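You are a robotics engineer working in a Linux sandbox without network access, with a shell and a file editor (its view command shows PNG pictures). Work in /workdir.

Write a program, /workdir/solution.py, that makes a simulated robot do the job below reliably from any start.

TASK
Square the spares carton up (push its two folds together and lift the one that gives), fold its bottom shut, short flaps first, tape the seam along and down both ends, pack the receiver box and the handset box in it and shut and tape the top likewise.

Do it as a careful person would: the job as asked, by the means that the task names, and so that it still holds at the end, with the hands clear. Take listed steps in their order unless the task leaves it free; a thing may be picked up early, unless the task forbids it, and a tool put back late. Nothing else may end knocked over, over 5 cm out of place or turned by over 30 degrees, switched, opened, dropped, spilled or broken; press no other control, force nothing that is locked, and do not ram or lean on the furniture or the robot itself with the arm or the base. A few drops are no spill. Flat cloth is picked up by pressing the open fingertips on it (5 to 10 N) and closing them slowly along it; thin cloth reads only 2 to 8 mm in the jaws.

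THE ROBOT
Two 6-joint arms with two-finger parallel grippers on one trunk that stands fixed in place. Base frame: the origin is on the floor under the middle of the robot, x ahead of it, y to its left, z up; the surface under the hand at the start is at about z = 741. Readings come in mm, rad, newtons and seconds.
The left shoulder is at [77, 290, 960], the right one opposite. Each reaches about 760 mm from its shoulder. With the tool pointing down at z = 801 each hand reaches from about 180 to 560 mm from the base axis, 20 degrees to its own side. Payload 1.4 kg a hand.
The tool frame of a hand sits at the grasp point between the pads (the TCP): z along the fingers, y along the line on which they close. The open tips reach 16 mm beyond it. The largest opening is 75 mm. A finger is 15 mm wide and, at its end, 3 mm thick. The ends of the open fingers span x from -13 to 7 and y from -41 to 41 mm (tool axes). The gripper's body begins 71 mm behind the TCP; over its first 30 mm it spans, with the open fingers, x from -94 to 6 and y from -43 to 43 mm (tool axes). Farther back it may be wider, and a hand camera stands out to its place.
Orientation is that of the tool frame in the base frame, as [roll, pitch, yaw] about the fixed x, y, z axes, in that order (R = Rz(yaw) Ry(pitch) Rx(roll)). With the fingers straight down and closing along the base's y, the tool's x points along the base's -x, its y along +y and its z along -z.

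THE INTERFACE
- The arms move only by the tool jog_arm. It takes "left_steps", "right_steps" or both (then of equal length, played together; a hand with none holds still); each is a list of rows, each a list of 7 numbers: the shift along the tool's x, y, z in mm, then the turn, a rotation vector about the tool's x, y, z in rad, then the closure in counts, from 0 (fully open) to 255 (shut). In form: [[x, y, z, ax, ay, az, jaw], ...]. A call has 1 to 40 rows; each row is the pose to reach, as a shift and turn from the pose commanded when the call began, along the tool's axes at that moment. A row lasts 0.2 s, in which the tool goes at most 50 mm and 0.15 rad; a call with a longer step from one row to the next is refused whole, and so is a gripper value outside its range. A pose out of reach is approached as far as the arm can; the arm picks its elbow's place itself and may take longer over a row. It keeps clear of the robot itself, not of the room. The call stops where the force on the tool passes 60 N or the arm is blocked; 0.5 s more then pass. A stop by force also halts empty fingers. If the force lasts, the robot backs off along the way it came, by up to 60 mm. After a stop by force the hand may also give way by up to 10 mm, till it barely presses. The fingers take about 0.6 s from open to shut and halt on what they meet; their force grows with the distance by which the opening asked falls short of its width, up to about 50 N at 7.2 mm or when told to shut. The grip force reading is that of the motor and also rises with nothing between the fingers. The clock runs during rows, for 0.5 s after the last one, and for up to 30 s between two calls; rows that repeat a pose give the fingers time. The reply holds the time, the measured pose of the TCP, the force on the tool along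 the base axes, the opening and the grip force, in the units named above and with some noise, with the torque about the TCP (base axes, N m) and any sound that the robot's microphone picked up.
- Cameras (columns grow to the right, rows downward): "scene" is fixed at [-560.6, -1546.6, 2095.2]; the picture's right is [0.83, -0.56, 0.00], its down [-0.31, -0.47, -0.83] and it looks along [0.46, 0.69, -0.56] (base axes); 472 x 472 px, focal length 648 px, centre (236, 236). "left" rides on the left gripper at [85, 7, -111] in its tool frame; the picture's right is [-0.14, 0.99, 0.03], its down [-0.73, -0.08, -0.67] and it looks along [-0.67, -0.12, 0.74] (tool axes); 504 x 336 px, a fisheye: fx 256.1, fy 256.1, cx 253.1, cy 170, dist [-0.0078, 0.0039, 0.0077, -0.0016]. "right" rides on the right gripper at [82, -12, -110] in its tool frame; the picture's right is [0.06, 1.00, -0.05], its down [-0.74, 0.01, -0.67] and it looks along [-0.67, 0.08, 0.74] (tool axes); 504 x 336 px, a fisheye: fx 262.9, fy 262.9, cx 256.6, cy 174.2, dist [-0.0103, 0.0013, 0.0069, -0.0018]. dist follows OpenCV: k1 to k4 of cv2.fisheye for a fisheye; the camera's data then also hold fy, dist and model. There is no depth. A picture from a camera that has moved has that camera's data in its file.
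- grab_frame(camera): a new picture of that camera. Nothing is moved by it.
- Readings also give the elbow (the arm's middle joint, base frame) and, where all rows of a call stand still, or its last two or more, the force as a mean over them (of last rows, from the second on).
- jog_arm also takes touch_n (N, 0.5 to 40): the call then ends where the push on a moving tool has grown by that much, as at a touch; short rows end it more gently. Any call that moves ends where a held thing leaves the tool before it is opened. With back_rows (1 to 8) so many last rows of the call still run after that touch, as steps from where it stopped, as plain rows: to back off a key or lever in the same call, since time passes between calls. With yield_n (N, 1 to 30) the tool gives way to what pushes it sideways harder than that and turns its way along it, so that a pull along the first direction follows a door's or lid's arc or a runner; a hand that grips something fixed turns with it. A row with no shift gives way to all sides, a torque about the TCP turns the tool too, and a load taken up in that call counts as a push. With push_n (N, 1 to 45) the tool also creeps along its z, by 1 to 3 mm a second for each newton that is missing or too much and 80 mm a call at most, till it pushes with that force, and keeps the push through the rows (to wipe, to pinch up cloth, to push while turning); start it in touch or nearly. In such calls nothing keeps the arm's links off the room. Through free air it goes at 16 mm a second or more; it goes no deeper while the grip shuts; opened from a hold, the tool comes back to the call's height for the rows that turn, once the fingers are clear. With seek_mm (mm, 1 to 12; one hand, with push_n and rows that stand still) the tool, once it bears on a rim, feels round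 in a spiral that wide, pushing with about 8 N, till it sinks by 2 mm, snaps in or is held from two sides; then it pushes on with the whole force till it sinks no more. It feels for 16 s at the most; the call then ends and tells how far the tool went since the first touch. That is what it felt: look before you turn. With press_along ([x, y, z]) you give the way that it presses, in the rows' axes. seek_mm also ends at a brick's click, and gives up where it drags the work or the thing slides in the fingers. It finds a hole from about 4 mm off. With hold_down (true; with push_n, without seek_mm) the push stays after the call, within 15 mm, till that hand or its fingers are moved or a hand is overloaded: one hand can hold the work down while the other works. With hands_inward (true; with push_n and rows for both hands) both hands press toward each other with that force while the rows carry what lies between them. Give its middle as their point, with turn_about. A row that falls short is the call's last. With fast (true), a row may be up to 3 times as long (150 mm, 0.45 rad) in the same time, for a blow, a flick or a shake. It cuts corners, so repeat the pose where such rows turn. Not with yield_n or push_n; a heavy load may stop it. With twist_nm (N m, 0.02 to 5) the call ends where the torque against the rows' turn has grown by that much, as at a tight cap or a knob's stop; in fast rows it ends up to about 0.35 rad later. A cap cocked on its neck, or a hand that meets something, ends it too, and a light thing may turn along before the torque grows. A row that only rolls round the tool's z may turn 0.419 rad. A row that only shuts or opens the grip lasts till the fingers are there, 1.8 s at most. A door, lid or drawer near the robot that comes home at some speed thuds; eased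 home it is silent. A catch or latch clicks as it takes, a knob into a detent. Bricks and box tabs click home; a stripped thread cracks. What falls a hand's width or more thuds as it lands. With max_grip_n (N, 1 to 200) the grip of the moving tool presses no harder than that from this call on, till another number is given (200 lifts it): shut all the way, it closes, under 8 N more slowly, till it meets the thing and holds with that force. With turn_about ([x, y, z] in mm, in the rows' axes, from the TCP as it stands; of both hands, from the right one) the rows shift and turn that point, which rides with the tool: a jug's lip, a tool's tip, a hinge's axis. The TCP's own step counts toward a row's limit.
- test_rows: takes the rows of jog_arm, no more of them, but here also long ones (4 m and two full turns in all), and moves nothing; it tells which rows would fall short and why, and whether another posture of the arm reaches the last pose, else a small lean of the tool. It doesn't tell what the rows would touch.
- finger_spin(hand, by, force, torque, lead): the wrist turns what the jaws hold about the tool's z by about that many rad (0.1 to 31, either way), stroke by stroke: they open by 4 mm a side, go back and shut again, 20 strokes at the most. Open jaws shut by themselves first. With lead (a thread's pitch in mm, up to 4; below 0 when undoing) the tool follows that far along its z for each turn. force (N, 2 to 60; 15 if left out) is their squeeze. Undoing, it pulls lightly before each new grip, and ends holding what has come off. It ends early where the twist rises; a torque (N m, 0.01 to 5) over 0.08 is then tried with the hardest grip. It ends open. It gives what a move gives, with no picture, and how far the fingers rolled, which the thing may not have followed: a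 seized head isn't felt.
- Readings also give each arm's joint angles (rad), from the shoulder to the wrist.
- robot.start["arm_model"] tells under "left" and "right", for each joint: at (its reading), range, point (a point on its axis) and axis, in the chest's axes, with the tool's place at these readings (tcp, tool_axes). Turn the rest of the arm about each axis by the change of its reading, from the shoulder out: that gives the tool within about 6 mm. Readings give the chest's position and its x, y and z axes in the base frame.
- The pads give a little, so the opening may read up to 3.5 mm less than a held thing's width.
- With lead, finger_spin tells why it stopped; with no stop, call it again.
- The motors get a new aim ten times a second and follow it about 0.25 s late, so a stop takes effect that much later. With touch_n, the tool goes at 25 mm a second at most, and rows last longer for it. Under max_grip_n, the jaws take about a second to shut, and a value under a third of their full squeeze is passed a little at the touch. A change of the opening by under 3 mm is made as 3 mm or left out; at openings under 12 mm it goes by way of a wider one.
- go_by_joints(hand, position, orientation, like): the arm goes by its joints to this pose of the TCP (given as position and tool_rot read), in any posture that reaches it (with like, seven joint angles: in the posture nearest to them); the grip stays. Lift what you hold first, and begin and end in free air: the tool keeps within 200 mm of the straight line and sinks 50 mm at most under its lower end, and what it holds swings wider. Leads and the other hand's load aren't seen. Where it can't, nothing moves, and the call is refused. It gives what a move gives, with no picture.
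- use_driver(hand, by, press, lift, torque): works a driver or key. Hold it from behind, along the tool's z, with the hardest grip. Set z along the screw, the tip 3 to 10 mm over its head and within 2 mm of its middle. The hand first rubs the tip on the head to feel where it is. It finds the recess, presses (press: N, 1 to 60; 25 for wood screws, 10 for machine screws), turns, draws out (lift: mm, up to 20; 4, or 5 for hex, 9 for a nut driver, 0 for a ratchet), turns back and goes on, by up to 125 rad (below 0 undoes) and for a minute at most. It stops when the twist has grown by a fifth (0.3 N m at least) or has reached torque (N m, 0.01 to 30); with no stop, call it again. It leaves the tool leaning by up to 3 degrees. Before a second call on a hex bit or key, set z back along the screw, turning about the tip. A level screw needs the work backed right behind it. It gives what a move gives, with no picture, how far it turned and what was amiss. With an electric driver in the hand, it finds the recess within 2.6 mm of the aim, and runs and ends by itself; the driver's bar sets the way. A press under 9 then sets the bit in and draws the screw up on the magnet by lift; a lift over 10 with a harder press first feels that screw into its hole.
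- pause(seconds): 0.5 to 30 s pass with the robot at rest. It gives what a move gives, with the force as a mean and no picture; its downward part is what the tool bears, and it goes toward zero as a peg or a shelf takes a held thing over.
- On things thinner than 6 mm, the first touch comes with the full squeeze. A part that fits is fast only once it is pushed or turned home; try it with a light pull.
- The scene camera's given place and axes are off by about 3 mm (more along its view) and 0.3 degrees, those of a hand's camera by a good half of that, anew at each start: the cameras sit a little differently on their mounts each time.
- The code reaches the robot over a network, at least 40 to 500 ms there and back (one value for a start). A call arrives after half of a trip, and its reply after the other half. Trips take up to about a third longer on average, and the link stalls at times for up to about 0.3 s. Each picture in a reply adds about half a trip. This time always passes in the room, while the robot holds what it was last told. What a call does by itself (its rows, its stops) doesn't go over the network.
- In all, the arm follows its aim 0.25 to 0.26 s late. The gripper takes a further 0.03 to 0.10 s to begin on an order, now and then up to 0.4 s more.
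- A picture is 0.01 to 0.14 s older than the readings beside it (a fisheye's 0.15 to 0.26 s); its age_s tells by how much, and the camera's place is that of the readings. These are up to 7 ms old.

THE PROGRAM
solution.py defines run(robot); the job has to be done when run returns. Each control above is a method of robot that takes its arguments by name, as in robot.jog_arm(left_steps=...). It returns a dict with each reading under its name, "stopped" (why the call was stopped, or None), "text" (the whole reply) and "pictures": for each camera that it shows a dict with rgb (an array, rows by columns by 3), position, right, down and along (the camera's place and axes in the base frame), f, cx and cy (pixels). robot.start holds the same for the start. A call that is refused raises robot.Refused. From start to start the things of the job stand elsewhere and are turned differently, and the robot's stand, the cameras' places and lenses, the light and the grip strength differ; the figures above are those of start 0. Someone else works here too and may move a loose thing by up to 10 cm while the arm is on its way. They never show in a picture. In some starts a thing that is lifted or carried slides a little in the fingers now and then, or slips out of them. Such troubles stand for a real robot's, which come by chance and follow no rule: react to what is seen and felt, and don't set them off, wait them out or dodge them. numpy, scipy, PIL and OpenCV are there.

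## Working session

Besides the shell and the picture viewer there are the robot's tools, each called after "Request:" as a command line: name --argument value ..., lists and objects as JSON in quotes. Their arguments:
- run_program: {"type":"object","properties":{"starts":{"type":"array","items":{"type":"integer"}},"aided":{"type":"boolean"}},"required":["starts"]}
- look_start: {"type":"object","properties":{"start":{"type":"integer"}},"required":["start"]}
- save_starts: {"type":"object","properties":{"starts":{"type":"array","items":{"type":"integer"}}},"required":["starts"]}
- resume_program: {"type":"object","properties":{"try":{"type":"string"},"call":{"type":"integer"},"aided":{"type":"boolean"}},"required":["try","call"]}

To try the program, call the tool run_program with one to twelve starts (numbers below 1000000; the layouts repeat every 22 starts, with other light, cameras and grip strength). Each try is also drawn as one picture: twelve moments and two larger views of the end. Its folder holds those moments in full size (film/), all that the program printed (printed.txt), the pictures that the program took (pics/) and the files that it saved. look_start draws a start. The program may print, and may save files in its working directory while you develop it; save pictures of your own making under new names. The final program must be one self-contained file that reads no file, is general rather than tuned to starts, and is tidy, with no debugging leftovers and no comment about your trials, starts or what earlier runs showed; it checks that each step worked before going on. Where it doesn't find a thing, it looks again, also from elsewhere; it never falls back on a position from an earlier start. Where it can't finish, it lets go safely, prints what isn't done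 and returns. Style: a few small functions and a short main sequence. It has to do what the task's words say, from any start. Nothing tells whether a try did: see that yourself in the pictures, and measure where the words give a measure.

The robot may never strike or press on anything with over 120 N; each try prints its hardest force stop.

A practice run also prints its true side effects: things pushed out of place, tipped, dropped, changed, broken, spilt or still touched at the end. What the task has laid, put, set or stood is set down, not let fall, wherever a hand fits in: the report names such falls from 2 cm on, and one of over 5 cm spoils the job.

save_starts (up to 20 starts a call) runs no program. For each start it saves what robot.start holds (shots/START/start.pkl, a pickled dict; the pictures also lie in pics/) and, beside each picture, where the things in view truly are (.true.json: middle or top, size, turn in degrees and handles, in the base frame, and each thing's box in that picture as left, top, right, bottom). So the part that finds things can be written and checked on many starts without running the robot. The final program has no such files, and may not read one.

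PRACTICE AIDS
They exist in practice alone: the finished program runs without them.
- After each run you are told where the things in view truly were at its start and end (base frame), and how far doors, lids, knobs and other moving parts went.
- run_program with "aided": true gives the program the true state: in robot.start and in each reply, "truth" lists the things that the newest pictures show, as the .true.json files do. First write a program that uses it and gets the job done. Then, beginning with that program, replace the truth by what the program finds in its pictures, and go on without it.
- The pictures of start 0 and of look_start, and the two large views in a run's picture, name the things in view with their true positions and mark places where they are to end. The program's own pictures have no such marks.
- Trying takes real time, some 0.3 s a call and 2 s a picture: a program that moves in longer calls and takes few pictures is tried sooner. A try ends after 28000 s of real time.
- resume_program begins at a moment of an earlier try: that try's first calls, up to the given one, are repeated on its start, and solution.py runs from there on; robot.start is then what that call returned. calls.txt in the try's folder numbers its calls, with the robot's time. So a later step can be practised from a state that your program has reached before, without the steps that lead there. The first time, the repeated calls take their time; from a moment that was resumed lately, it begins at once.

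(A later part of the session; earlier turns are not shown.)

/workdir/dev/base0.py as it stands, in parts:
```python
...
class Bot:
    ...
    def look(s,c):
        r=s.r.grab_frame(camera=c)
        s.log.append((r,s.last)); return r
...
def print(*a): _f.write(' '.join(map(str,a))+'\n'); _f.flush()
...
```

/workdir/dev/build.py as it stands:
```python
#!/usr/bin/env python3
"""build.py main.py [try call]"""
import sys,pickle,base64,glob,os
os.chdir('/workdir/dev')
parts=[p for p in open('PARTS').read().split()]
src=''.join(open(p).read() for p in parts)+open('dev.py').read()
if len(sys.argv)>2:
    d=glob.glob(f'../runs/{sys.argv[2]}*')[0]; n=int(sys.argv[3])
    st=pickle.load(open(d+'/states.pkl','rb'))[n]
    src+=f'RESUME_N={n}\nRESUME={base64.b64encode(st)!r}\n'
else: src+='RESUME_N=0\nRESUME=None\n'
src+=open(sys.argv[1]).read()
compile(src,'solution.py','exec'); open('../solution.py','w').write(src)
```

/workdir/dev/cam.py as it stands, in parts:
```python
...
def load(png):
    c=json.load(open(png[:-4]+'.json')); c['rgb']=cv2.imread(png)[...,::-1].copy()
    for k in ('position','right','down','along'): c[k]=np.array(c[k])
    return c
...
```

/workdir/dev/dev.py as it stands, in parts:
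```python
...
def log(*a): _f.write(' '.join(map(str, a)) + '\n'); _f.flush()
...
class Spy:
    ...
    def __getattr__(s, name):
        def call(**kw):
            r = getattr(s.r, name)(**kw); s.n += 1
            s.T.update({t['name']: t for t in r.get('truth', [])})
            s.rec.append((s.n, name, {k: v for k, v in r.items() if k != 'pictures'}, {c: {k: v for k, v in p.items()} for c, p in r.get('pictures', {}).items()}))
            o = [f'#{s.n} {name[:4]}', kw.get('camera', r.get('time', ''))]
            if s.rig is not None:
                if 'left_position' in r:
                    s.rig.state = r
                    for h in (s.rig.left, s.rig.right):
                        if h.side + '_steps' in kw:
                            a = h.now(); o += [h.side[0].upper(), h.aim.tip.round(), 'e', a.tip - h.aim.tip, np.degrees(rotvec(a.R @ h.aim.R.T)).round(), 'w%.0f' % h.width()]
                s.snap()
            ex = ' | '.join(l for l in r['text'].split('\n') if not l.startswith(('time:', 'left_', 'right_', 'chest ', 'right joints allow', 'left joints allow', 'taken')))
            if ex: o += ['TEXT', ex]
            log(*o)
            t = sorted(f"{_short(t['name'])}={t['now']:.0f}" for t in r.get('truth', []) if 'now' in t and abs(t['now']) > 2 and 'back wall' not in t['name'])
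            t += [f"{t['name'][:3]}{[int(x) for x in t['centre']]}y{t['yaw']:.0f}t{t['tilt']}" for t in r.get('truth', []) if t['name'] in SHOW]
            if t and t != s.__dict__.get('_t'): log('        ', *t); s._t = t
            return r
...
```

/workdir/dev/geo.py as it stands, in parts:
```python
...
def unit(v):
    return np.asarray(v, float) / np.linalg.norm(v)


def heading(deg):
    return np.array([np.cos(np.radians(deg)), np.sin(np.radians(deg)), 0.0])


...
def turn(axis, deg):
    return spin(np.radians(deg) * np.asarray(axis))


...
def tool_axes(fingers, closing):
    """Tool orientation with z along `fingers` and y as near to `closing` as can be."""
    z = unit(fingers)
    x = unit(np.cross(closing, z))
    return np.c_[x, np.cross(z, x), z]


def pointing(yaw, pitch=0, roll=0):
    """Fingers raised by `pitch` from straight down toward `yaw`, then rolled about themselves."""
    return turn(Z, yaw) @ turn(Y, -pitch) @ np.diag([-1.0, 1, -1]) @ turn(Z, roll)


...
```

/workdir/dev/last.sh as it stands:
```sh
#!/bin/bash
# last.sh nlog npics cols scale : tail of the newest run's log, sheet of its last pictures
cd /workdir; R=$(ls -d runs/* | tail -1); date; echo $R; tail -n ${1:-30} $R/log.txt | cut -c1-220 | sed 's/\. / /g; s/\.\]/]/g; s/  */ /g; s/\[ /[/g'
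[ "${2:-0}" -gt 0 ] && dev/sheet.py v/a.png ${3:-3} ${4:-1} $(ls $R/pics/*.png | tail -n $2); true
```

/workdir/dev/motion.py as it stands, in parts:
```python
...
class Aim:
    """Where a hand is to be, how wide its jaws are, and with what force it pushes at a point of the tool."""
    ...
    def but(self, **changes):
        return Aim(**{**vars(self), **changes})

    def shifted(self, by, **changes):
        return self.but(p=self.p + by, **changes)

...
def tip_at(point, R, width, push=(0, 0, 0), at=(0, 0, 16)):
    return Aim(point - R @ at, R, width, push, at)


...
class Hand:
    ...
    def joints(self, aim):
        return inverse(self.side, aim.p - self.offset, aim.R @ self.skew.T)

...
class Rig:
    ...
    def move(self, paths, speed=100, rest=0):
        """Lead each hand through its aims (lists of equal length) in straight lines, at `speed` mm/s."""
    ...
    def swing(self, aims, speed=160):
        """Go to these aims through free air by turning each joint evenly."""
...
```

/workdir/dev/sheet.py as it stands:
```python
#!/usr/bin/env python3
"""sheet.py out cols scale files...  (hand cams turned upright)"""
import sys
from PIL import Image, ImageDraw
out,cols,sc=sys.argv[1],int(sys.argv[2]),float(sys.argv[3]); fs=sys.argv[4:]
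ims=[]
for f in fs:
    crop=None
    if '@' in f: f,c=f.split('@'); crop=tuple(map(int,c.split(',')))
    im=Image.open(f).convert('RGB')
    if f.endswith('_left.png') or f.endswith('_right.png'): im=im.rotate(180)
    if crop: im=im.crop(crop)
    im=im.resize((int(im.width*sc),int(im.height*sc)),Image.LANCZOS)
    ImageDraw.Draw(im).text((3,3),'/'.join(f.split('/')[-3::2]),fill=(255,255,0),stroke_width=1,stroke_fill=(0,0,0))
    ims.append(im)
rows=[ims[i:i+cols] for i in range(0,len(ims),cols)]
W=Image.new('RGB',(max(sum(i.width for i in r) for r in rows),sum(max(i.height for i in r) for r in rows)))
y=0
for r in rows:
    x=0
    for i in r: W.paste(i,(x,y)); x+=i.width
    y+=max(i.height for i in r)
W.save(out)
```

View /workdir/v/layouts.png

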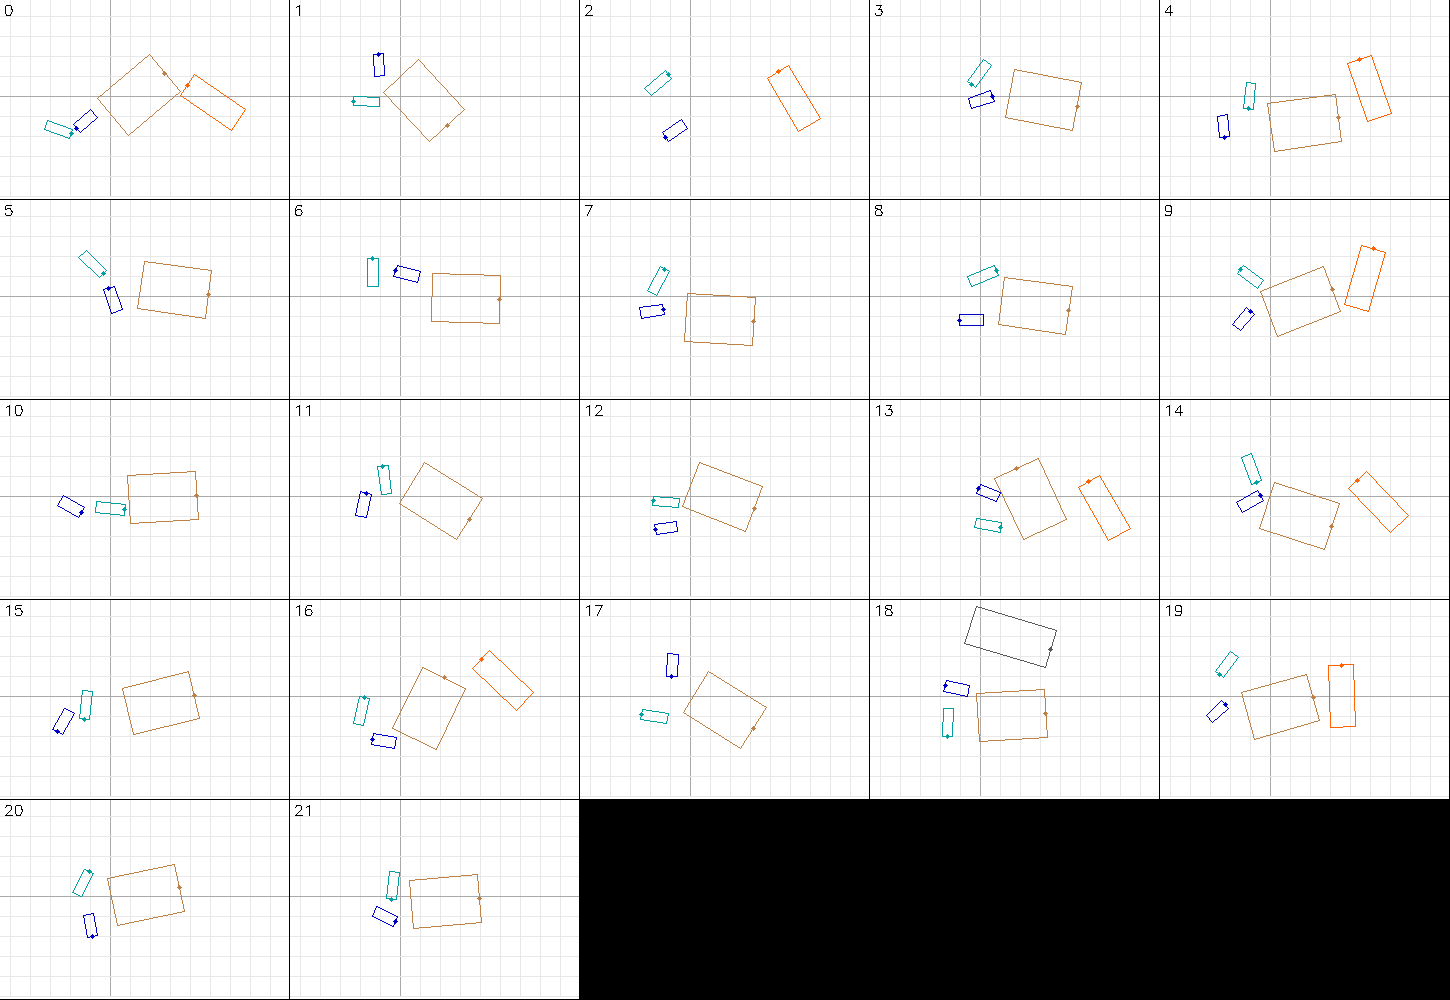

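```bash
cd /workdir && cat > dev/x1.py <<'E'
def upright(hand,point,across):
    options=[tool_axes(-Z,s*across) for s in(1,-1)]
    return max(options,key=lambda R:hand.joints(Aim(point,R,0))[1]-abs(hand.joints(Aim(point,R,0))[0][5])/10)
def park(rig,name,to):
    L=rig.left; t=rig.robot.T[name]; c=np.array(t['centre']); c[2]=rig.table+28
    g=Aim(c,upright(L,c,heading(t['yaw']+90)),75)
    rig.swing({L:g.shifted(70*Z)}); rig.move({L:g}); rig.move({L:g.but(width=t['size'][1]-4)},rest=3)
    rig.move({L:L.aim.shifted(70*Z)})
    p=np.r_[to,c[2]]; d=Aim(p,upright(L,p,Y),L.aim.width)
    rig.swing({L:d.shifted(70*Z)}); rig.move({L:d}); rig.move({L:d.but(width=75)},rest=2); rig.move({L:L.aim.shifted(100*Z)})
def carton(rig):
    c=rig.robot.T['spares carton']; return np.r_[c['centre'][:2],rig.table],c['yaw']
def drag(rig,to,yaw):
    L,Rh=rig.left,rig.right; o,a=carton(rig)
    def on(o,a,f): return {L:tip_at(o-60*heading(a)+6*Z,pointing(a+90,10),50,-f*Z),Rh:tip_at(o+110*heading(a)+6*Z,pointing(a+90,10),50,-f*Z)}
    rig.swing({h:x.shifted(50*Z) for h,x in on(o,a,0).items()})
    rig.move(on(o,a,0)); rig.move(on(o,a,3))
    rig.move(on(np.r_[to,rig.table],yaw,3),60)
    rig.move({h:h.aim.shifted(60*Z,push=0*Z) for h in (L,Rh)})
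def square(rig):
    L,Rh=rig.left,rig.right; o,a=carton(rig); u=heading(a); look=lambda c='scene':rig.robot.grab_frame(camera=c)
    stop=tip_at(o-120*u,pointing(a,50,-90),0); push=tip_at(o+265*u,pointing(a,-8),50,at=(7,0,16))
    rig.swing({L:stop.shifted(60*Z),Rh:push.shifted(60*Z)})
    rig.move({L:stop.but(push=-2*Z),Rh:push.but(push=-2*Z)})
    rig.move({L:stop.shifted(22*u,push=-4*Z),Rh:push.shifted(-25*u,push=-1*Z)},50)
    rig.move({L:L.aim.but(push=-10*Z+12*u),Rh:Rh.aim.but(push=-12*u)},50)
    def fold(deg,tilt,f,r=140,down=8):
        t=np.radians(deg); return tip_at(o+u*(102+r*np.cos(t))+Z*(r*np.sin(t)-down),pointing(a,tilt),50,f,(7,0,16))
    rig.move({Rh:fold(15,-8,-12*u)},30)
    rig.move({Rh:fold(30,-8,-6*u,down=12),L:L.aim.but(push=-6*Z+6*u)},40)
    look()
    rig.move({Rh:fold(50,-8,-3*u,down=16),L:L.aim.but(push=-5*Z+3*u)},40)
    rig.move({Rh:[fold(70,-8,-2*u,down=20),fold(90,-8,-2*u,down=20)]},40)
    rig.move({Rh:[fold(105,-5,-2*u-1*Z,120,0),fold(120,0,-2*u-3*Z,120,0)]},40)
    look()
    rig.move({L:stop.shifted(-90*u+15*Z)},60)
    for d in (130,140,150):
        rig.move({Rh:fold(d,0,-3*Z,120,-4)},40)
    look()
    rig.move({Rh:[fold(d,-5,0*Z,120,-4) for d in(135,120,105,90)]},50)
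    rig.move({Rh:Rh.aim.shifted(60*u+20*Z)},50)
    look()
E
echo "geo.py motion.py x1.py" > dev/PARTS
cat > dev/m.py <<'E'
def main(rig):
    rig.table=rig.robot.T['spares carton']['foot_top_z'][0]; look=lambda c='scene':rig.robot.grab_frame(camera=c)
    park(rig,'handset box',(420,560)); park(rig,'receiver box',(420,470))
    look()
    drag(rig,(480,0),-90)
    look()
    square(rig)
E
dev/build.py m.py
```

```text
(no output)
```

Request:
run_program --starts '[18]' --aided true

```text
start 18: the program ran to its end; ended at 72 s after 36 calls; force stops 0; side effects: sp handset on the floor; sp carton right is still touched; sp carton back is still touched; sp handset was dropped, not set down; picture: runs/015_start18/film.png
truly, at the start (base frame, mm): spares carton middle [400.0, -87.0, 737.0], turned -86.0 degrees; receiver box middle [541.0, 118.0, 754.0], turned 78.0 degrees; spares carton inside top [355.0, -90.0, 808.0], turned -86.0 degrees; handset box middle [370.0, 162.0, 751.0], turned 178.0 degrees; spares carton back wall middle [408.0, -227.0, 745.0], turned to 178.0 degrees (shut 90.0, open 0.0); spares carton back bottom flap middle [322.0, -232.0, 745.0], turned to 0.0 degrees (shut 90.0, open 0.0); spares carton front bottom flap middle [314.0, -93.0, 737.0], turned to 0.0 degrees (shut 90.0, open 0.0); spares carton left wall middle [398.0, -57.0, 743.0], turned to 2.0 degrees (shut 90.0, open 0.0); spares carton left bottom flap middle [316.0, -62.0, 743.0], turned to 0.0 degrees (shut 90.0, open 0.0); spares carton back top flap middle [494.0, -222.0, 745.0], turned to 0.0 degrees (shut 90.0, open 0.0); spares carton front top flap middle [486.0, -82.0, 737.0], turned to 0.0 degrees (shut 90.0, open 0.0); spares carton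 left top flap middle [480.0, -52.0, 743.0], turned to 0.0 degrees (shut 90.0, open 0.0); carton leaflet middle [798.0, -151.0, 868.0], turned -107.0 degrees
truly, at the end (base frame, mm): spares carton middle [464.0, -40.0, 737.0], turned -89.0 degrees; receiver box middle [420.0, 471.0, 754.0], turned 1.0 degrees; spares carton inside top [420.0, -41.0, 808.0], turned -89.0 degrees; handset box middle [414.0, 558.0, 11.0], turned -180.0 degrees; spares carton right wall middle [465.0, -92.0, 789.0], turned to 135.0 degrees (shut 90.0, open 0.0); spares carton left wall middle [462.0, 111.0, 787.0], turned to 135.0 degrees (shut 90.0, open 0.0); spares carton right top flap middle [548.0, -91.0, 789.0], turned to -0.0 degrees (shut 90.0, open 0.0); spares carton back wall middle [463.0, 59.0, 839.0], turned to 45.0 degrees (shut 90.0, open 0.0); spares carton right bottom flap middle [383.0, -93.0, 789.0], turned to 0.0 degrees (shut 90.0, open 0.0); spares carton left top flap middle [544.0, 111.0, 787.0], turned to 1.1 degrees (shut 90.0, open 0.0); spares carton back top flap middle [549.0, 60.0, 839.0], turned to -0.1 degrees (shut 90.0, open 0.0); spares carton front top flap middle [551.0, -39.0, 737.0], turned to 0.3 degrees (shut 90.0, open 0.0); spares carton left bottom flap middle [379.0, 109.0, 787.0], turned to -0.0 degrees (shut 90.0, open 0.0); spares carton back bottom flap middle [376.0, 57.0, 839.0], turned to -0.0 degrees (shut 90.0, open 0.0); spares carton front bottom flap middle [378.0, -42.0, 737.0], turned to 0.0 degrees (shut 90.0, open 0.0); carton leaflet middle [798.0, -151.0, 868.0], turned -107.0 degrees
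truly, parts that move: spares carton back wall turns from 90 (shut) to 0 (open) degrees: 178 at the start, 45 to 178 on the way, 45 at the end; spares carton back bottom flap turns from 90 (shut) to 0 (open) degrees: 0 at the start, 0 to 0 on the way, -0 at the end; spares carton front bottom flap turns from 90 (shut) to 0 (open) degrees: 0 at the start, 0 to 0 on the way, 0 at the end; spares carton left wall turns from 90 (shut) to 0 (open) degrees: 2 at the start, 2 to 135 on the way, 135 at the end; spares carton left bottom flap turns from 90 (shut) to 0 (open) degrees: 0 at the start, 0 to 0 on the way, -0 at the end; spares carton back top flap turns from 90 (shut) to 0 (open) degrees: 0 at the start, -0.1 to 0 on the way, -0.1 at the end; spares carton front top flap turns from 90 (shut) to 0 (open) degrees: 0 at the start, 0 to 0.3 on the way, 0.3 at the end; spares carton left top flap turns from 90 (shut) to 0 (open) degrees: 0 at the start, 0 to 2.9 on the way, 1.1 at the end
ine 319, in main
    square(rig)
    ~~~~~~^^^^^
  File "solution.py", line 247, in square
    rig.move({Rh:fold(d,0,-3*Z,120,-4)},40)
    ~~~~~~~~^^^^^^^^^^^^^^^^^^^^^^^^^^^^^^^
  File "solution.py", line 192, in move
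    (p0, R0), (p1, R1) = hand.command(way[leg - 1]), hand.command(way[leg])
                                                     ~~~~~~~~~~~~^^^^^^^^^^
  File "solution.py", line 158, in command
    raise Trouble(f"the {self.side} hand cannot reach {aim.p.round()} {joints.round()}")
<run_path>.Trouble: the right hand cannot reach [472. -25. 832.] [ 29.  51. -25.  64.   0. 119.]
```

```bash
cd /workdir && dev/last.sh 50 6 3 1
```

```text
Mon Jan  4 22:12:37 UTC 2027
runs/015_start18
#15 jog_ 34.0 L [420 470 747] e [0.4 1.2 6.5] [0 -0 0] w75
#16 jog_ 35.8 L [420 470 847] e [-3.4 -0.9 -6.9] [-0 1 0] w75
#17 grab scene
#18 jog_ 40.9 L [396 -27 791] e [-0.3 -0.2 2.8] [-0 0 -0] w50 R [408 -197 791] e [2.7 3.1 4.6] [1 -1 -0] w50
#19 jog_ 42.1 L [396 -27 741] e [1.8 -2.7 7.1] [-1 -0 -0] w50 R [408 -197 741] e [2.9 3.1 7.7] [1 -1 0] w50
#20 jog_ 43.0 L [396 -27 741] e [1.7 -2.4 5.8] [-1 -0 -0] w50 R [408 -197 741] e [2.7 3.1 7.3] [1 -1 0] w50
#21 jog_ 45.7 L [480 60 741] e [-2.2 -5.7 4.4] [-1 0 -0] w50 R [480 -110 741] e [-3.3 -2 7.6] [0 0 0] w50
 spa[473, -9, 737]y-90t0
#22 jog_ 47.3 L [480 60 801] e [-3.1 -0.1 -6.8] [-0 1 0] w50 R [480 -110 801] e [-3.3 -2.1 -8.7] [-0 1 0] w50
 spa[472, -8, 737]y-90t0
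#23 grab scene
#24 jog_ 51.8 L [472 112 795] e [-0.8 0.5 -4.6] [0 0 0] w0 R [472 -273 795] e [-0.4 1.6 -4.2] [-0 0 0] w50
#25 jog_ 53.3 L [472 112 735] e [-1.5 1.7 2.3] [1 0 0] w0 R [472 -273 735] e [0.5 -0.2 2 ] [-1 -0 0] w50
#26 jog_ 54.6 L [472 90 735] e [-2.2 19.9 2.4] [2 2 2] w0 R [472 -248 735] e [1.6 -20 2.4] [-2 0 -2] w50
#27 jog_ 56.7 L [472 90 735] e [0.2 5.4 1.9] [1 0 0] w0 R [472 -248 735] e [-0.6 13.3 6.9] [4 0 0] w50
 spa[471, -1, 737]y-90t0
#28 jog_ 58.3 R [472 -245 763] e [-2.9 9.2 -2.3] [3 0 -0] w50
 spa[470, -3, 742]y-90t3
#29 jog_ 59.8 L [472 90 735] e [0.2 4.5 2.3] [1 0 0] w0 R [472 -231 793] e [-1.3 -3.7 -4.8] [0 0 -0] w50
 spa[470, -3, 751]y-90t7
#30 grab scene
#31 jog_ 61.7 L [472 90 735] e [0.6 5.8 2.3] [1 0 1] w0 R [472 -200 826] e [2.9 -27.2 -8.1] [-4 0 -1] w50
 spa[469, 0, 759]y-90t12
#32 jog_ 65.0 R [472 -110 855] e [6.9 -2.2 22.6] [1 -2 -0] w50
 lW=82 spa[469, 2, 738]y-90t1
#33 jog_ 67.5 R [472 -50 839] e [3.6 12.1 8.1] [3 -1 1] w50
 lT=3 lW=132 spa[467, -37, 737]y-90t0
#34 grab scene
 lT=3 lW=132 rW=132 spa[467, -37, 737]y-90t0
#35 jog_ 70.4 L [472 202 750] e [0.6 -0.2 2.9] [0 -0 0] w0
 lW=132 rW=132 spa[465, -39, 737]y-89t0
#36 jog_ 71.5 R [472 -33 831] e [3.4 -1.1 10.7] [1 -1 0] w50
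 lW=135 rW=135 spa[464, -40, 737]y-89t0
Traceback (most recent call last):
 File "solution.py", line 306, in run
 main(rig)
 ~~~~^^^^^
 File "solution.py", line 319, in main
 square(rig)
 ~~~~~~^^^^^
 File "solution.py", line 247, in square
 rig.move({Rh:fold(d,0,-3*Z,120,-4)},40)
 ~~~~~~~~^^^^^^^^^^^^^^^^^^^^^^^^^^^^^^^
 File "solution.py", line 192, in move
 (p0, R0), (p1, R1) = hand.command(way[leg - 1]), hand.command(way[leg])
 ~~~~~~~~~~~~^^^^^^^^^^
 File "solution.py", line 158, in command
 raise Trouble(f"the {self.side} hand cannot reach {aim.p.round()} {joints.round()}")
<run_path>.Trouble: the right hand cannot reach [472 -25 832] [29 51 -25 64 0 119]
```

View /workdir/v/a.png

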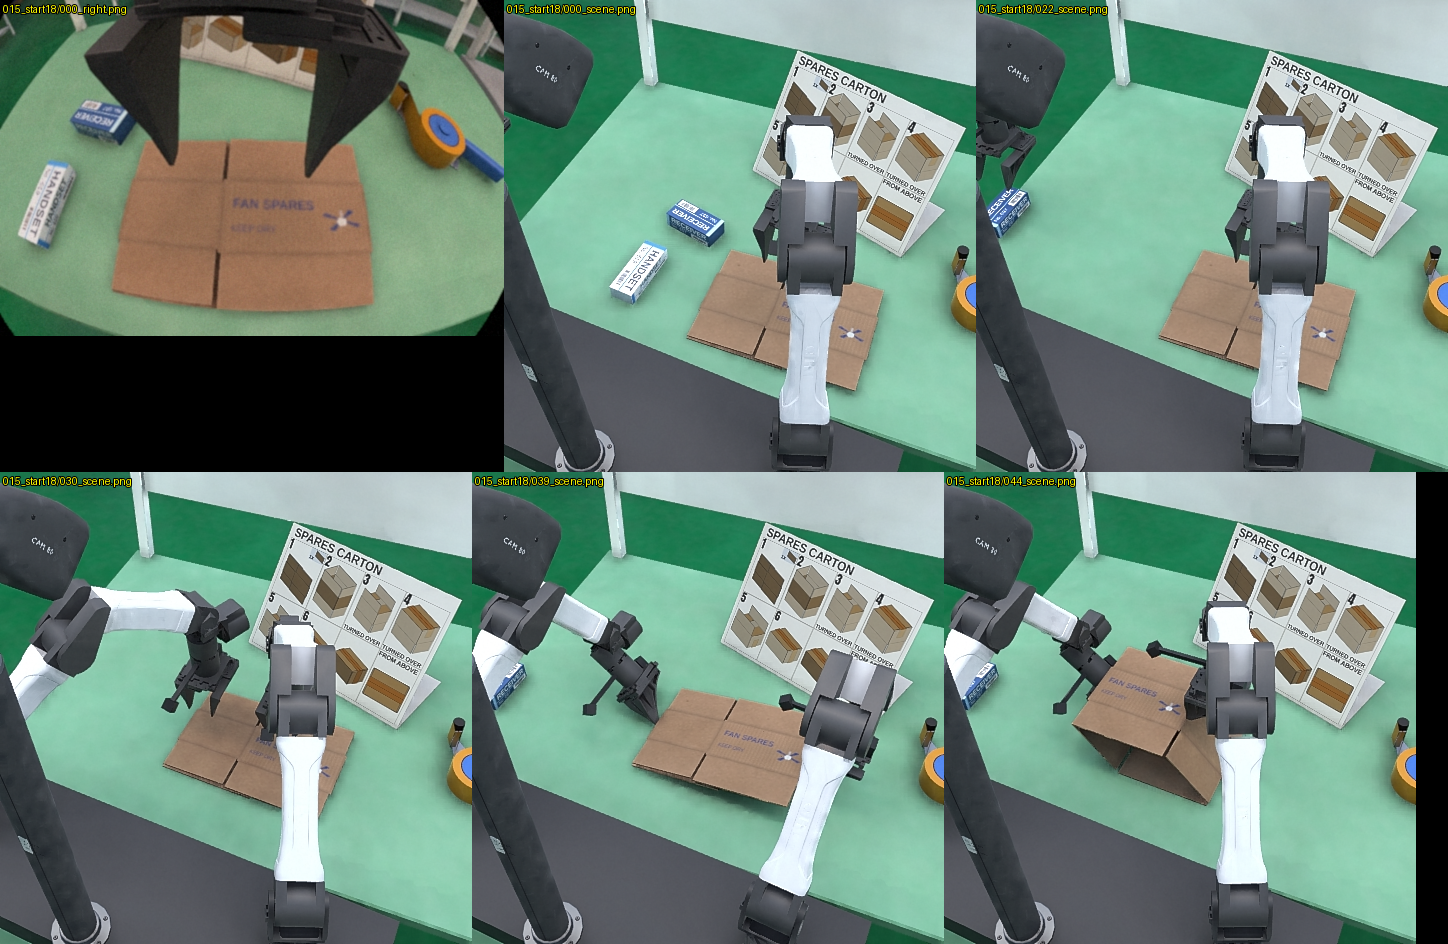

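```bash
cd /workdir
cat > dev/m.py <<'E'
def main(rig):
    L,Rh=rig.left,rig.right; look=lambda c='scene':rig.robot.grab_frame(camera=c); u=-Y
    look()
    for f in (15,18,21,24,28,32):
        rig.move({L:L.aim.but(push=-.8*f*Z+f*u),Rh:Rh.aim.but(push=-f*u)},50,rest=2)
        log(f,rig.state['left_contact_force'],rig.state['right_contact_force'],rig.robot.T['spares carton left wall']['now'])
        if rig.robot.T['spares carton left wall']['now']>4: break
    look(); look('left'); look('right')
E
dev/build.py m.py 015 28
```

```text
(no output)
```

Request:
resume_program --try "015_start18" --call 28 --aided true

```text
start 18: the program ran to its end; ended at 62 s after 6 calls; force stops 0; side effects: sp handset on the floor; sp carton is still touched; sp carton right is still touched; sp carton back is still touched; sp handset was dropped, not set down; picture: runs/016_start18/film.png
truly, at the start (base frame, mm): spares carton middle [400.0, -87.0, 737.0], turned -86.0 degrees; receiver box middle [541.0, 118.0, 754.0], turned 78.0 degrees; spares carton inside top [355.0, -90.0, 808.0], turned -86.0 degrees; handset box middle [370.0, 162.0, 751.0], turned 178.0 degrees; spares carton back wall middle [408.0, -227.0, 745.0], turned to 178.0 degrees (shut 90.0, open 0.0); spares carton back bottom flap middle [322.0, -232.0, 745.0], turned to 0.0 degrees (shut 90.0, open 0.0); spares carton front bottom flap middle [314.0, -93.0, 737.0], turned to 0.0 degrees (shut 90.0, open 0.0); spares carton left wall middle [398.0, -57.0, 743.0], turned to 2.0 degrees (shut 90.0, open 0.0); spares carton left bottom flap middle [316.0, -62.0, 743.0], turned to 0.0 degrees (shut 90.0, open 0.0); spares carton back top flap middle [494.0, -222.0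, 745.0], turned to 0.0 degrees (shut 90.0, open 0.0); spares carton front top flap middle [486.0, -82.0, 737.0], turned to 0.0 degrees (shut 90.0, open 0.0); spares carton left top flap middle [480.0, -52.0, 743.0], turned to 0.0 degrees (shut 90.0, open 0.0); carton leaflet middle [798.0, -151.0, 868.0], turned -107.0 degrees
truly, at the end (base frame, mm): spares carton middle [470.0, -3.0, 737.0], turned -90.0 degrees; receiver box middle [420.0, 471.0, 754.0], turned 1.0 degrees; spares carton inside top [426.0, -4.0, 810.0], turned -90.0 degrees; spares carton left wall middle [470.0, 28.0, 755.0], turned to 11.1 degrees (shut 90.0, open 0.0); spares carton back wall middle [471.0, -141.0, 768.0], turned to 168.9 degrees (shut 90.0, open 0.0); spares carton left top flap middle [552.0, 29.0, 754.0], turned to 0.0 degrees (shut 90.0, open 0.0); spares carton right bottom flap middle [389.0, -173.0, 751.0], turned to -0.0 degrees (shut 90.0, open 0.0); spares carton left bottom flap middle [387.0, 28.0, 756.0], turned to 0.0 degrees (shut 90.0, open 0.0); spares carton back top flap middle [557.0, -140.0, 767.0], turned to 0.0 degrees (shut 90.0, open 0.0); spares carton front top flap middle [556.0, -3.0, 737.0], turned to 0.4 degrees (shut 90.0, open 0.0); spares carton back bottom flap middle [385.0, -141.0, 768.0], turned to 0.0 degrees (shut 90.0, open 0.0); spares carton front bottom flap middle [384.0, -4.0, 738.0], turned to 0.0 degrees (shut 90.0, open 0.0); blue tape gun middle [558.0, -539.0, 764.0], turned 61.0 degrees; carton leaflet middle [798.0, -151.0, 868.0], turned -107.0 degrees
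truly, parts that move: spares carton back wall turns from 90 (shut) to 0 (open) degrees: 178 at the start, 168.9 to 178 on the way, 168.9 at the end; spares carton back bottom flap turns from 90 (shut) to 0 (open) degrees: 0 at the start, 0 to 0 on the way, 0 at the end; spares carton front bottom flap turns from 90 (shut) to 0 (open) degrees: 0 at the start, 0 to 0 on the way, 0 at the end; spares carton left wall turns from 90 (shut) to 0 (open) degrees: 2 at the start, 2 to 11.1 on the way, 11.1 at the end; spares carton left bottom flap turns from 90 (shut) to 0 (open) degrees: 0 at the start, 0 to 0 on the way, 0 at the end; spares carton back top flap turns from 90 (shut) to 0 (open) degrees: 0 at the start, 0 to 0 on the way, 0 at the end; spares carton front top flap turns from 90 (shut) to 0 (open) degrees: 0 at the start, 0 to 0.4 on the way, 0.4 at the end; spares carton left top flap turns from 90 (shut) to 0 (open) degrees: 0 at the start, 0 to 0 on the way, 0 at the end
```

```bash
cd /workdir && dev/last.sh 50 3 3 1
```

```text
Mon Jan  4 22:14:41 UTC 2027
runs/016_start18
#29 grab scene
 spa[470, -3, 742]y-90t3
#30 jog_ 60.0 L [472 90 735] e [-0.7 2.7 1.9] [1 0 0] w0 R [472 -245 763] e [-3 10.4 -0.2] [3 1 -0] w50
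 spa[470, -3, 743]y-90t3
15 [-0.8, 14.0, 11.9] [-0.1, -14.0, 0.1] 2.0
#31 jog_ 61.5 L [472 90 735] e [-1.2 2.1 1.4] [1 0 0] w0 R [472 -245 763] e [-0.3 12.9 3 ] [3 -0 0] w50
 lW=11 spa[470, -3, 737]y-90t0
18 [-1.4, 17.0, 15.3] [0.0, -15.9, 0.1] 11.1
#32 grab scene
#33 grab left
#34 grab right
```

View /workdir/v/a.png

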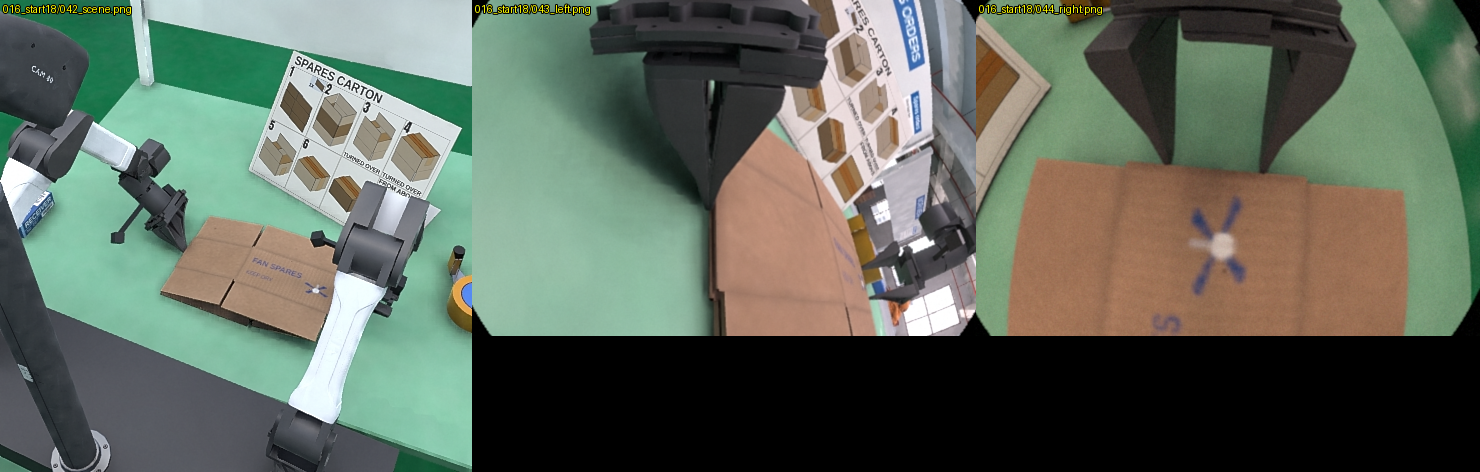

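```bash
cd /workdir && cat >> dev/x1.py <<'E'
def clampR(side,a,phi,beta):
    s=1 if side=='left' else -1
    return turn(Z,a+90)@turn(Y,phi)@tool_axes(-s*Y,s*X)@turn(Y,-beta)
def clamp(rig,c,a,phi,gap,f,beta=28,w=50):
    return {h:tip_at(c-s*(102+gap)*heading(a),clampR(h.side,a,phi,beta),w,s*f*heading(a)) for h,s in((rig.left,1),(rig.right,-1))}
E
cat > dev/m.py <<'E'
def main(rig):
    L,Rh=rig.left,rig.right; look=lambda c='scene':rig.robot.grab_frame(camera=c); u=-Y; a=-90; o=np.array([471,-3,735.])
    look()
    def fold(deg,tilt,f,r=140,down=8):
        t=np.radians(deg); return tip_at(o+u*(102+r*np.cos(t))+Z*(r*np.sin(t)-down),pointing(a,tilt),50,f,(7,0,16))
    def diag(deg,f):
        t=np.radians(deg); return -f*unit(u*(200+140*np.cos(t))+Z*140*np.sin(t))
    for d,f in((25,10),(45,5),(65,3),(90,2)):
        rig.move({Rh:fold(d,-8,diag(d,f)),L:L.aim.but(push=-(2+.6*f)*Z+f*u)},50)
    for d in (105,120,137):
        rig.move({Rh:fold(d,-12,diag(d,2))},40)
    rig.move({L:L.aim.shifted(-70*u+15*Z,push=0*Z)},60)
    rig.move({Rh:[fold(d,-12,0*Z) for d in(120,105,90)]},50)
    rig.move({Rh:Rh.aim.shifted(80*u+20*Z)},50)
    look()
    o,a=carton(rig); c=o+72*Z+8*heading(a)
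    rig.swing(clamp(rig,c,a,108,50,0))
    look()
    rig.move(clamp(rig,c,a,108,0,0),50)
    rig.move(clamp(rig,c,a,108,0,7),50)
    look()
    rig.move(clamp(rig,o+150*Z,a,118,0,7),60)
    for p in (140,160,180,198): rig.move(clamp(rig,o+160*Z,a,p,0,7),80)
    look()
    rig.move(clamp(rig,o+118*Z,a,198,0,7),50)
    rig.move(clamp(rig,o+118*Z,a,198,0,0),50)
    rig.move(clamp(rig,o+120*Z,a,198,50,0),50)
    look();look('left')
E
dev/build.py m.py 016 31
```

```text
(no output)
```

Request:
resume_program --try "016_start18" --call 31 --aided true

```text
start 18: the program ran to its end; ended at 104 s after 28 calls; force stops 0; side effects: sp handset on the floor; sp carton back top is still touched; sp handset was dropped, not set down; picture: runs/017_start18/film.png
truly, at the start (base frame, mm): spares carton middle [400.0, -87.0, 737.0], turned -86.0 degrees; receiver box middle [541.0, 118.0, 754.0], turned 78.0 degrees; spares carton inside top [355.0, -90.0, 808.0], turned -86.0 degrees; handset box middle [370.0, 162.0, 751.0], turned 178.0 degrees; spares carton back wall middle [408.0, -227.0, 745.0], turned to 178.0 degrees (shut 90.0, open 0.0); spares carton back bottom flap middle [322.0, -232.0, 745.0], turned to 0.0 degrees (shut 90.0, open 0.0); spares carton front bottom flap middle [314.0, -93.0, 737.0], turned to 0.0 degrees (shut 90.0, open 0.0); spares carton left wall middle [398.0, -57.0, 743.0], turned to 2.0 degrees (shut 90.0, open 0.0); spares carton left bottom flap middle [316.0, -62.0, 743.0], turned to 0.0 degrees (shut 90.0, open 0.0); spares carton back top flap middle [494.0, -222.0, 745.0], turned to 0.0 degrees (shut 90.0, open 0.0); spares carton front top flap middle [486.0, -82.0, 737.0], turned to 0.0 degrees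 (shut 90.0, open 0.0); spares carton left top flap middle [480.0, -52.0, 743.0], turned to 0.0 degrees (shut 90.0, open 0.0); carton leaflet middle [798.0, -151.0, 868.0], turned -107.0 degrees
truly, at the end (base frame, mm): spares carton middle [413.0, 104.0, 737.0], turned -75.0 degrees; receiver box middle [420.0, 471.0, 754.0], turned 1.0 degrees; spares carton inside top [370.0, 92.0, 808.0], turned -75.0 degrees; spares carton back top flap middle [523.0, 29.0, 837.0], turned to 0.7 degrees (shut 90.0, open 0.0); spares carton back wall middle [440.0, 7.0, 838.0], turned to 136.0 degrees (shut 90.0, open 0.0); spares carton left top flap middle [480.0, 174.0, 788.0], turned to 1.4 degrees (shut 90.0, open 0.0); spares carton left wall middle [400.0, 153.0, 789.0], turned to 44.0 degrees (shut 90.0, open 0.0); spares carton front top flap middle [497.0, 126.0, 737.0], turned to 0.9 degrees (shut 90.0, open 0.0); spares carton back bottom flap middle [356.0, -16.0, 838.0], turned to 0.1 degrees (shut 90.0, open 0.0); spares carton right top flap middle [533.0, -21.0, 786.0], turned to -0.0 degrees (shut 90.0, open 0.0); spares carton right wall middle [453.0, -43.0, 786.0], turned to 44.0 degrees (shut 90.0, open 0.0); spares carton left bottom flap middle [320.0, 131.0, 789.0], turned to 0.0 degrees (shut 90.0, open 0.0); spares carton front bottom flap middle [330.0, 81.0, 737.0], turned to 1.1 degrees (shut 90.0, open 0.0); spares carton right bottom flap middle [374.0, -64.0, 786.0], turned to -0.0 degrees (shut 90.0, open 0.0); blue tape gun middle [558.0, -539.0, 764.0], turned 61.0 degrees; carton leaflet middle [798.0, -151.0, 868.0], turned -107.0 degrees
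truly, parts that move: spares carton back wall turns from 90 (shut) to 0 (open) degrees: 178 at the start, 45 to 178 on the way, 136 at the end; spares carton back bottom flap turns from 90 (shut) to 0 (open) degrees: 0 at the start, 0 to 0.1 on the way, 0.1 at the end; spares carton front bottom flap turns from 90 (shut) to 0 (open) degrees: 0 at the start, 0 to 1.3 on the way, 1.1 at the end; spares carton left wall turns from 90 (shut) to 0 (open) degrees: 2 at the start, 2 to 135 on the way, 44 at the end; spares carton left bottom flap turns from 90 (shut) to 0 (open) degrees: 0 at the start, 0 to 0 on the way, 0 at the end; spares carton back top flap turns from 90 (shut) to 0 (open) degrees: 0 at the start, -1.2 to 0.7 on the way, 0.7 at the end; spares carton front top flap turns from 90 (shut) to 0 (open) degrees: 0 at the start, 0 to 0.9 on the way, 0.9 at the end; spares carton left top flap turns from 90 (shut) to 0 (open) degrees: 0 at the start, 0 to 3.1 on the way, 1.4 at the end
```

```bash
cd /workdir && dev/last.sh 60 6 3 1
```

```text
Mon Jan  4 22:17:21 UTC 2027
runs/017_start18
#32 grab scene
 lW=11 spa[470, -3, 737]y-90t0
#33 jog_ 63.2 L [472 90 735] e [1 2.2 2.4] [0 0 0] w0 R [471 -232 786] e [-0.1 -1.7 -6.1] [1 0 -0] w50
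 lW=14 spa[471, -5, 740]y-90t1
#34 jog_ 64.7 L [472 90 735] e [1.6 3.3 2.5] [0 0 0] w0 R [471 -204 826] e [0.1 -23.1 -10.7] [-4 0 -1] w50
 lW=14 spa[469, -4, 750]y-91t7
#35 jog_ 66.2 L [472 90 735] e [2.8 7.7 2.6] [0 0 1] w0 R [471 -164 854] e [1.6 -24 -9.5] [-5 0 -1] w50
 lW=48 spa[470, 0, 737]y-90t0
#36 jog_ 68.1 L [472 90 735] e [2.9 8.6 2.3] [0 0 1] w0 R [471 -105 867] e [4.4 -5.3 11.5] [-0 -2 -0] w50
 lW=84 spa[473, 0, 738]y-90t1
#37 jog_ 69.7 R [471 -69 862] e [4.2 6.2 15.9] [2 -2 0] w50
 lW=104 spa[472, 0, 738]y-90t1
#38 jog_ 71.4 R [471 -35 848] e [5.3 4.9 15.1] [2 -2 0] w50
 lT=2 lW=123 spa[471, -8, 741]y-90t2
#39 jog_ 73.3 R [471 -3 822] e [12 -16.1 27.6] [0 -2 -1] w50
 lT=3 lW=135 spa[468, -18, 745]y-91t5
#40 jog_ 75.4 L [472 160 750] e [-6.7 0.2 -6.1] [0 2 0] w0
 lW=135 spa[461, 0, 737]y-89t0
#41 jog_ 78.7 R [471 -105 867] e [4 5.3 1.7] [0 -1 0] w50
 lW=116 spa[457, -62, 737]y-92t0
#42 jog_ 81.2 R [471 -185 887] e [-0.2 3.3 -5.6] [0 1 -0] w50
 lW=88 spa[458, -64, 737]y-91t0
#43 grab scene
 lW=88 rW=88 spa[458, -64, 737]y-91t0
#44 jog_ 85.1 L [461 80 807] e [3.1 2.1 1.8] [0 -0 1] w50 R [455 -224 807] e [2.1 0.9 1.9] [-0 -0 -0] w50
#45 grab scene
#46 jog_ 87.0 L [460 30 807] e [1 3.9 2.5] [-0 0 0] w50 R [456 -174 807] e [2.8 -3.6 4.4] [-0 -1 -0] w50
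 lW=88 rW=88 spa[459, -71, 737]y-91t0
#47 jog_ 88.3 L [460 30 807] e [-0.6 0.9 2.9] [-0 -0 -0] w50 R [456 -174 807] e [2.1 -1.6 4.4] [0 -1 -0] w50
 lW=90 rW=90 spa[459, -73, 737]y-91t0
#48 grab scene
#49 jog_ 90.6 L [460 38 885] e [-1.6 -0.4 -8.8] [0 0 0] w50 R [456 -166 885] e [0.3 -3.4 -3.1] [0 -0 -0] w50
 lW=88 rW=88 spa[444, -67, 806]y-91t11
#50 jog_ 92.8 L [460 38 895] e [-12.8 -11.3 -2.1] [-1 0 -3] w50 R [456 -166 895] e [-9.2 11.3 -2.4] [2 1 2] w50
 lW=58 rW=58 spa[423, -45, 772]y-82t21
#51 jog_ 94.6 L [460 38 895] e [-11 -13.9 3.4] [-1 -1 -3] w50 R [456 -166 895] e [-7.4 11.4 6.6] [2 -0 2] w50
 lW=63 rW=63 spa[413, -29, 760]y-86t14
#52 jog_ 96.5 L [460 38 895] e [-9.4 -15.6 8.2] [-1 -1 -2] w50 R [456 -166 895] e [-5.6 13.9 8.8] [2 -0 1] w50
 lW=67 rW=67 spa[410, 23, 737]y-84t0
#53 jog_ 98.2 L [460 38 895] e [-9.5 -15.7 8.6] [-2 -1 -2] w50 R [456 -166 895] e [-3.6 14.5 9.1] [2 -0 1] w50
#54 grab scene
#55 jog_ 100.1 L [460 38 853] e [-4.6 -17.2 15.9] [-2 -2 -2] w50 R [456 -166 853] e [-1.2 14.5 10.9] [2 -0 1] w50
 lW=45 rW=45 spa[410, 51, 737]y-80t0
#56 jog_ 101.2 L [460 38 853] e [1.5 -1.8 10.4] [-1 -1 -0] w50 R [456 -166 853] e [0.9 1.5 3.3] [0 -0 0] w50
 lW=44 rW=44 spa[413, 59, 737]y-79t0
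#57 jog_ 103.0 L [461 88 855] e [0.4 -1.9 7.9] [-1 -1 0] w50 R [455 -216 855] e [1.3 1.9 3.3] [0 -0 -0] w50
 lW=44 rW=44 spa[413, 104, 737]y-75t0
#58 grab scene
#59 grab left
```

View /workdir/v/a.png

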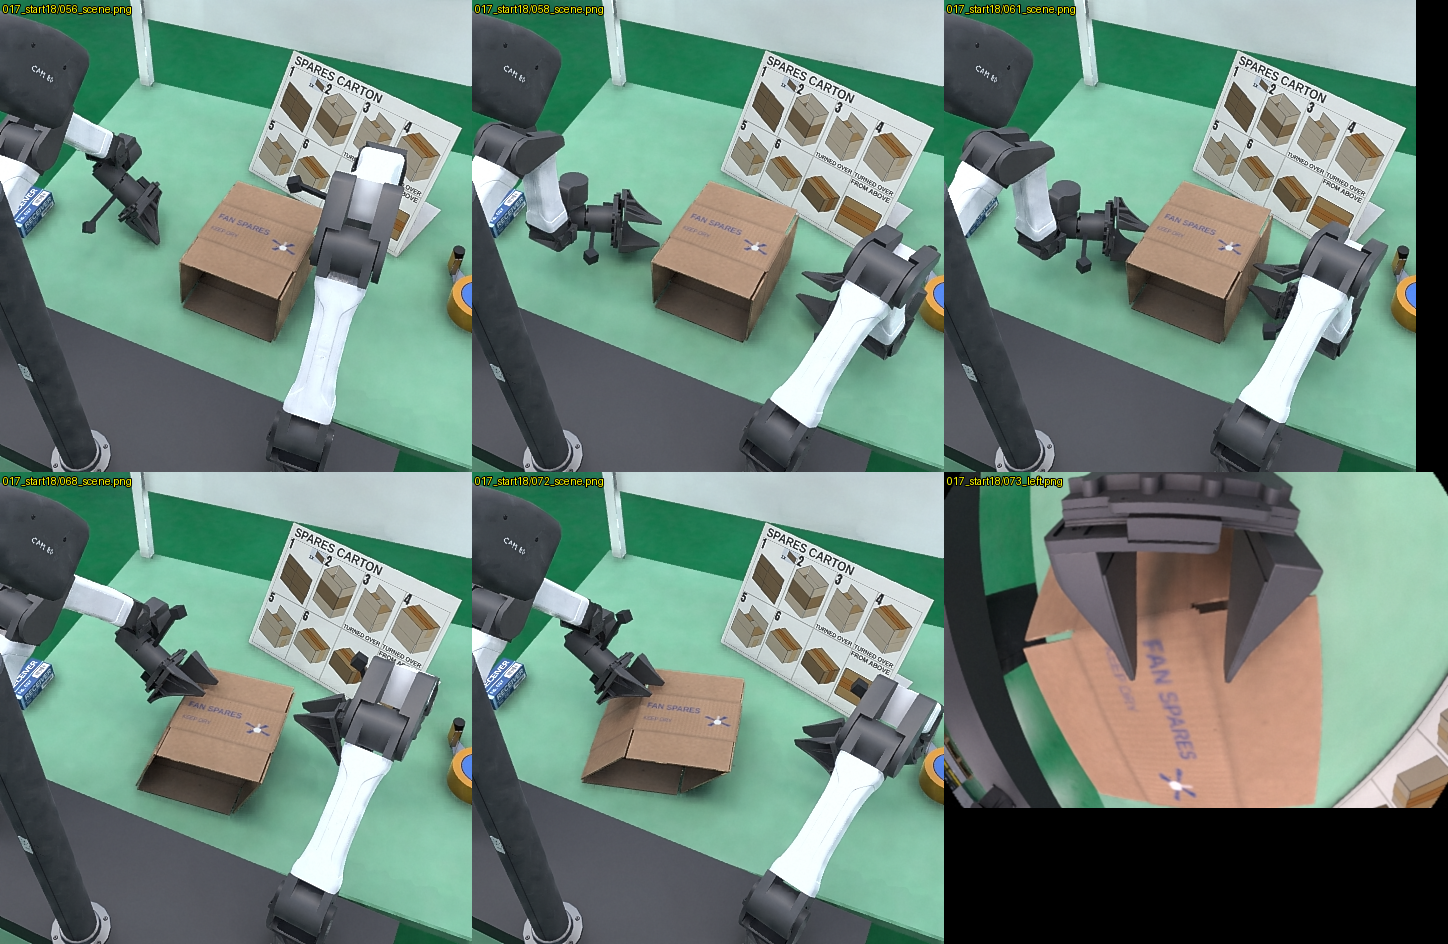

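```bash
cd /workdir && python3 -c "
import pickle
for n,name,r,p in pickle.load(open('runs/017_start18/rec.pkl','rb')):
    if 'time' in r: print(n,r['time'],r['left_contact_force'],r['right_contact_force'])
"; ls runs/017_start18/film runs/017_start18/pics | tr '\n' ' '
```

```text
33 63.2 [-2.1, 9.8, 7.7] [-1.3, -10.2, 0.4]
34 64.7 [2.3, 7.3, 4.9] [0.2, -9.3, -0.7]
35 66.2 [2.0, 6.4, 4.2] [0.6, -7.1, 3.0]
36 68.1 [-3.2, 4.6, 5.8] [-2.9, -4.0, 3.7]
37 69.7 [-2.1, 3.5, 4.4] [-2.2, -2.8, 4.1]
38 71.4 [-2.6, 5.4, 4.5] [-5.6, -3.2, 3.8]
39 73.3 [-3.0, 4.4, 3.2] [-2.3, -8.2, 11.0]
40 75.4 [-4.0, -1.9, 0.1] [-0.2, -2.6, 4.3]
41 78.7 [-1.8, 0.5, -0.1] [2.7, 1.3, 1.1]
42 81.2 [-2.6, -0.3, -0.3] [2.6, 0.8, -1.3]
44 85.1 [-0.5, 0.3, 2.8] [0.6, 0.1, 1.6]
46 87.0 [-1.5, 1.7, 1.6] [-0.6, -1.9, 0.6]
47 88.3 [-1.0, 6.5, 0.9] [1.6, -8.1, 1.3]
49 90.6 [0.6, 5.9, -4.0] [1.1, -7.7, -2.0]
50 92.8 [-0.8, 1.5, -2.0] [-1.8, 0.1, -0.6]
51 94.6 [-2.0, 0.6, -0.2] [-2.0, 0.4, 0.0]
52 96.5 [-3.8, 0.3, 0.6] [-1.8, -0.2, 0.4]
53 98.2 [-4.0, 0.1, 0.6] [-4.4, 1.8, 1.2]
55 100.1 [-1.9, -0.4, 1.2] [0.5, -0.5, 0.5]
56 101.2 [-4.1, -1.4, 2.0] [3.0, -1.1, -1.6]
57 103.0 [-0.5, -0.7, 1.1] [-4.1, 2.7, 0.8]
runs/017_start18/film: 00_57s.png 01_62s.png 02_68s.png 03_73s.png 04_79s.png 05_81s.png 06_85s.png 07_88s.png 08_95s.png 09_98s.png 10_103s.png 11_104s.png  runs/017_start18/pics: 042_scene.json 042_scene.png 056_scene.json 056_scene.png 058_scene.json 058_scene.png 061_scene.json 061_scene.png 068_scene.json 068_scene.png 072_scene.json 072_scene.png 073_left.json 073_left.png 
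```

```bash
cd /workdir && sed -i "s/'w%.0f' % h.width()\]/'w%.0f' % h.width(), 'F', np.round(r[h.side+'_contact_force'])]/" dev/dev.py && cat > dev/m.py <<'E'
def main(rig):
    L,Rh=rig.left,rig.right; look=lambda c='scene':rig.robot.grab_frame(camera=c); a=-91; o=np.array([458,-64,735.])
    look()
    for p in (122,126,130,134,138,142): rig.move(clamp(rig,o+155*Z,a,p,0,7),80)
    look();look('left');look('right')
E
dev/build.py m.py 017 49
```

```text
(no output)
```

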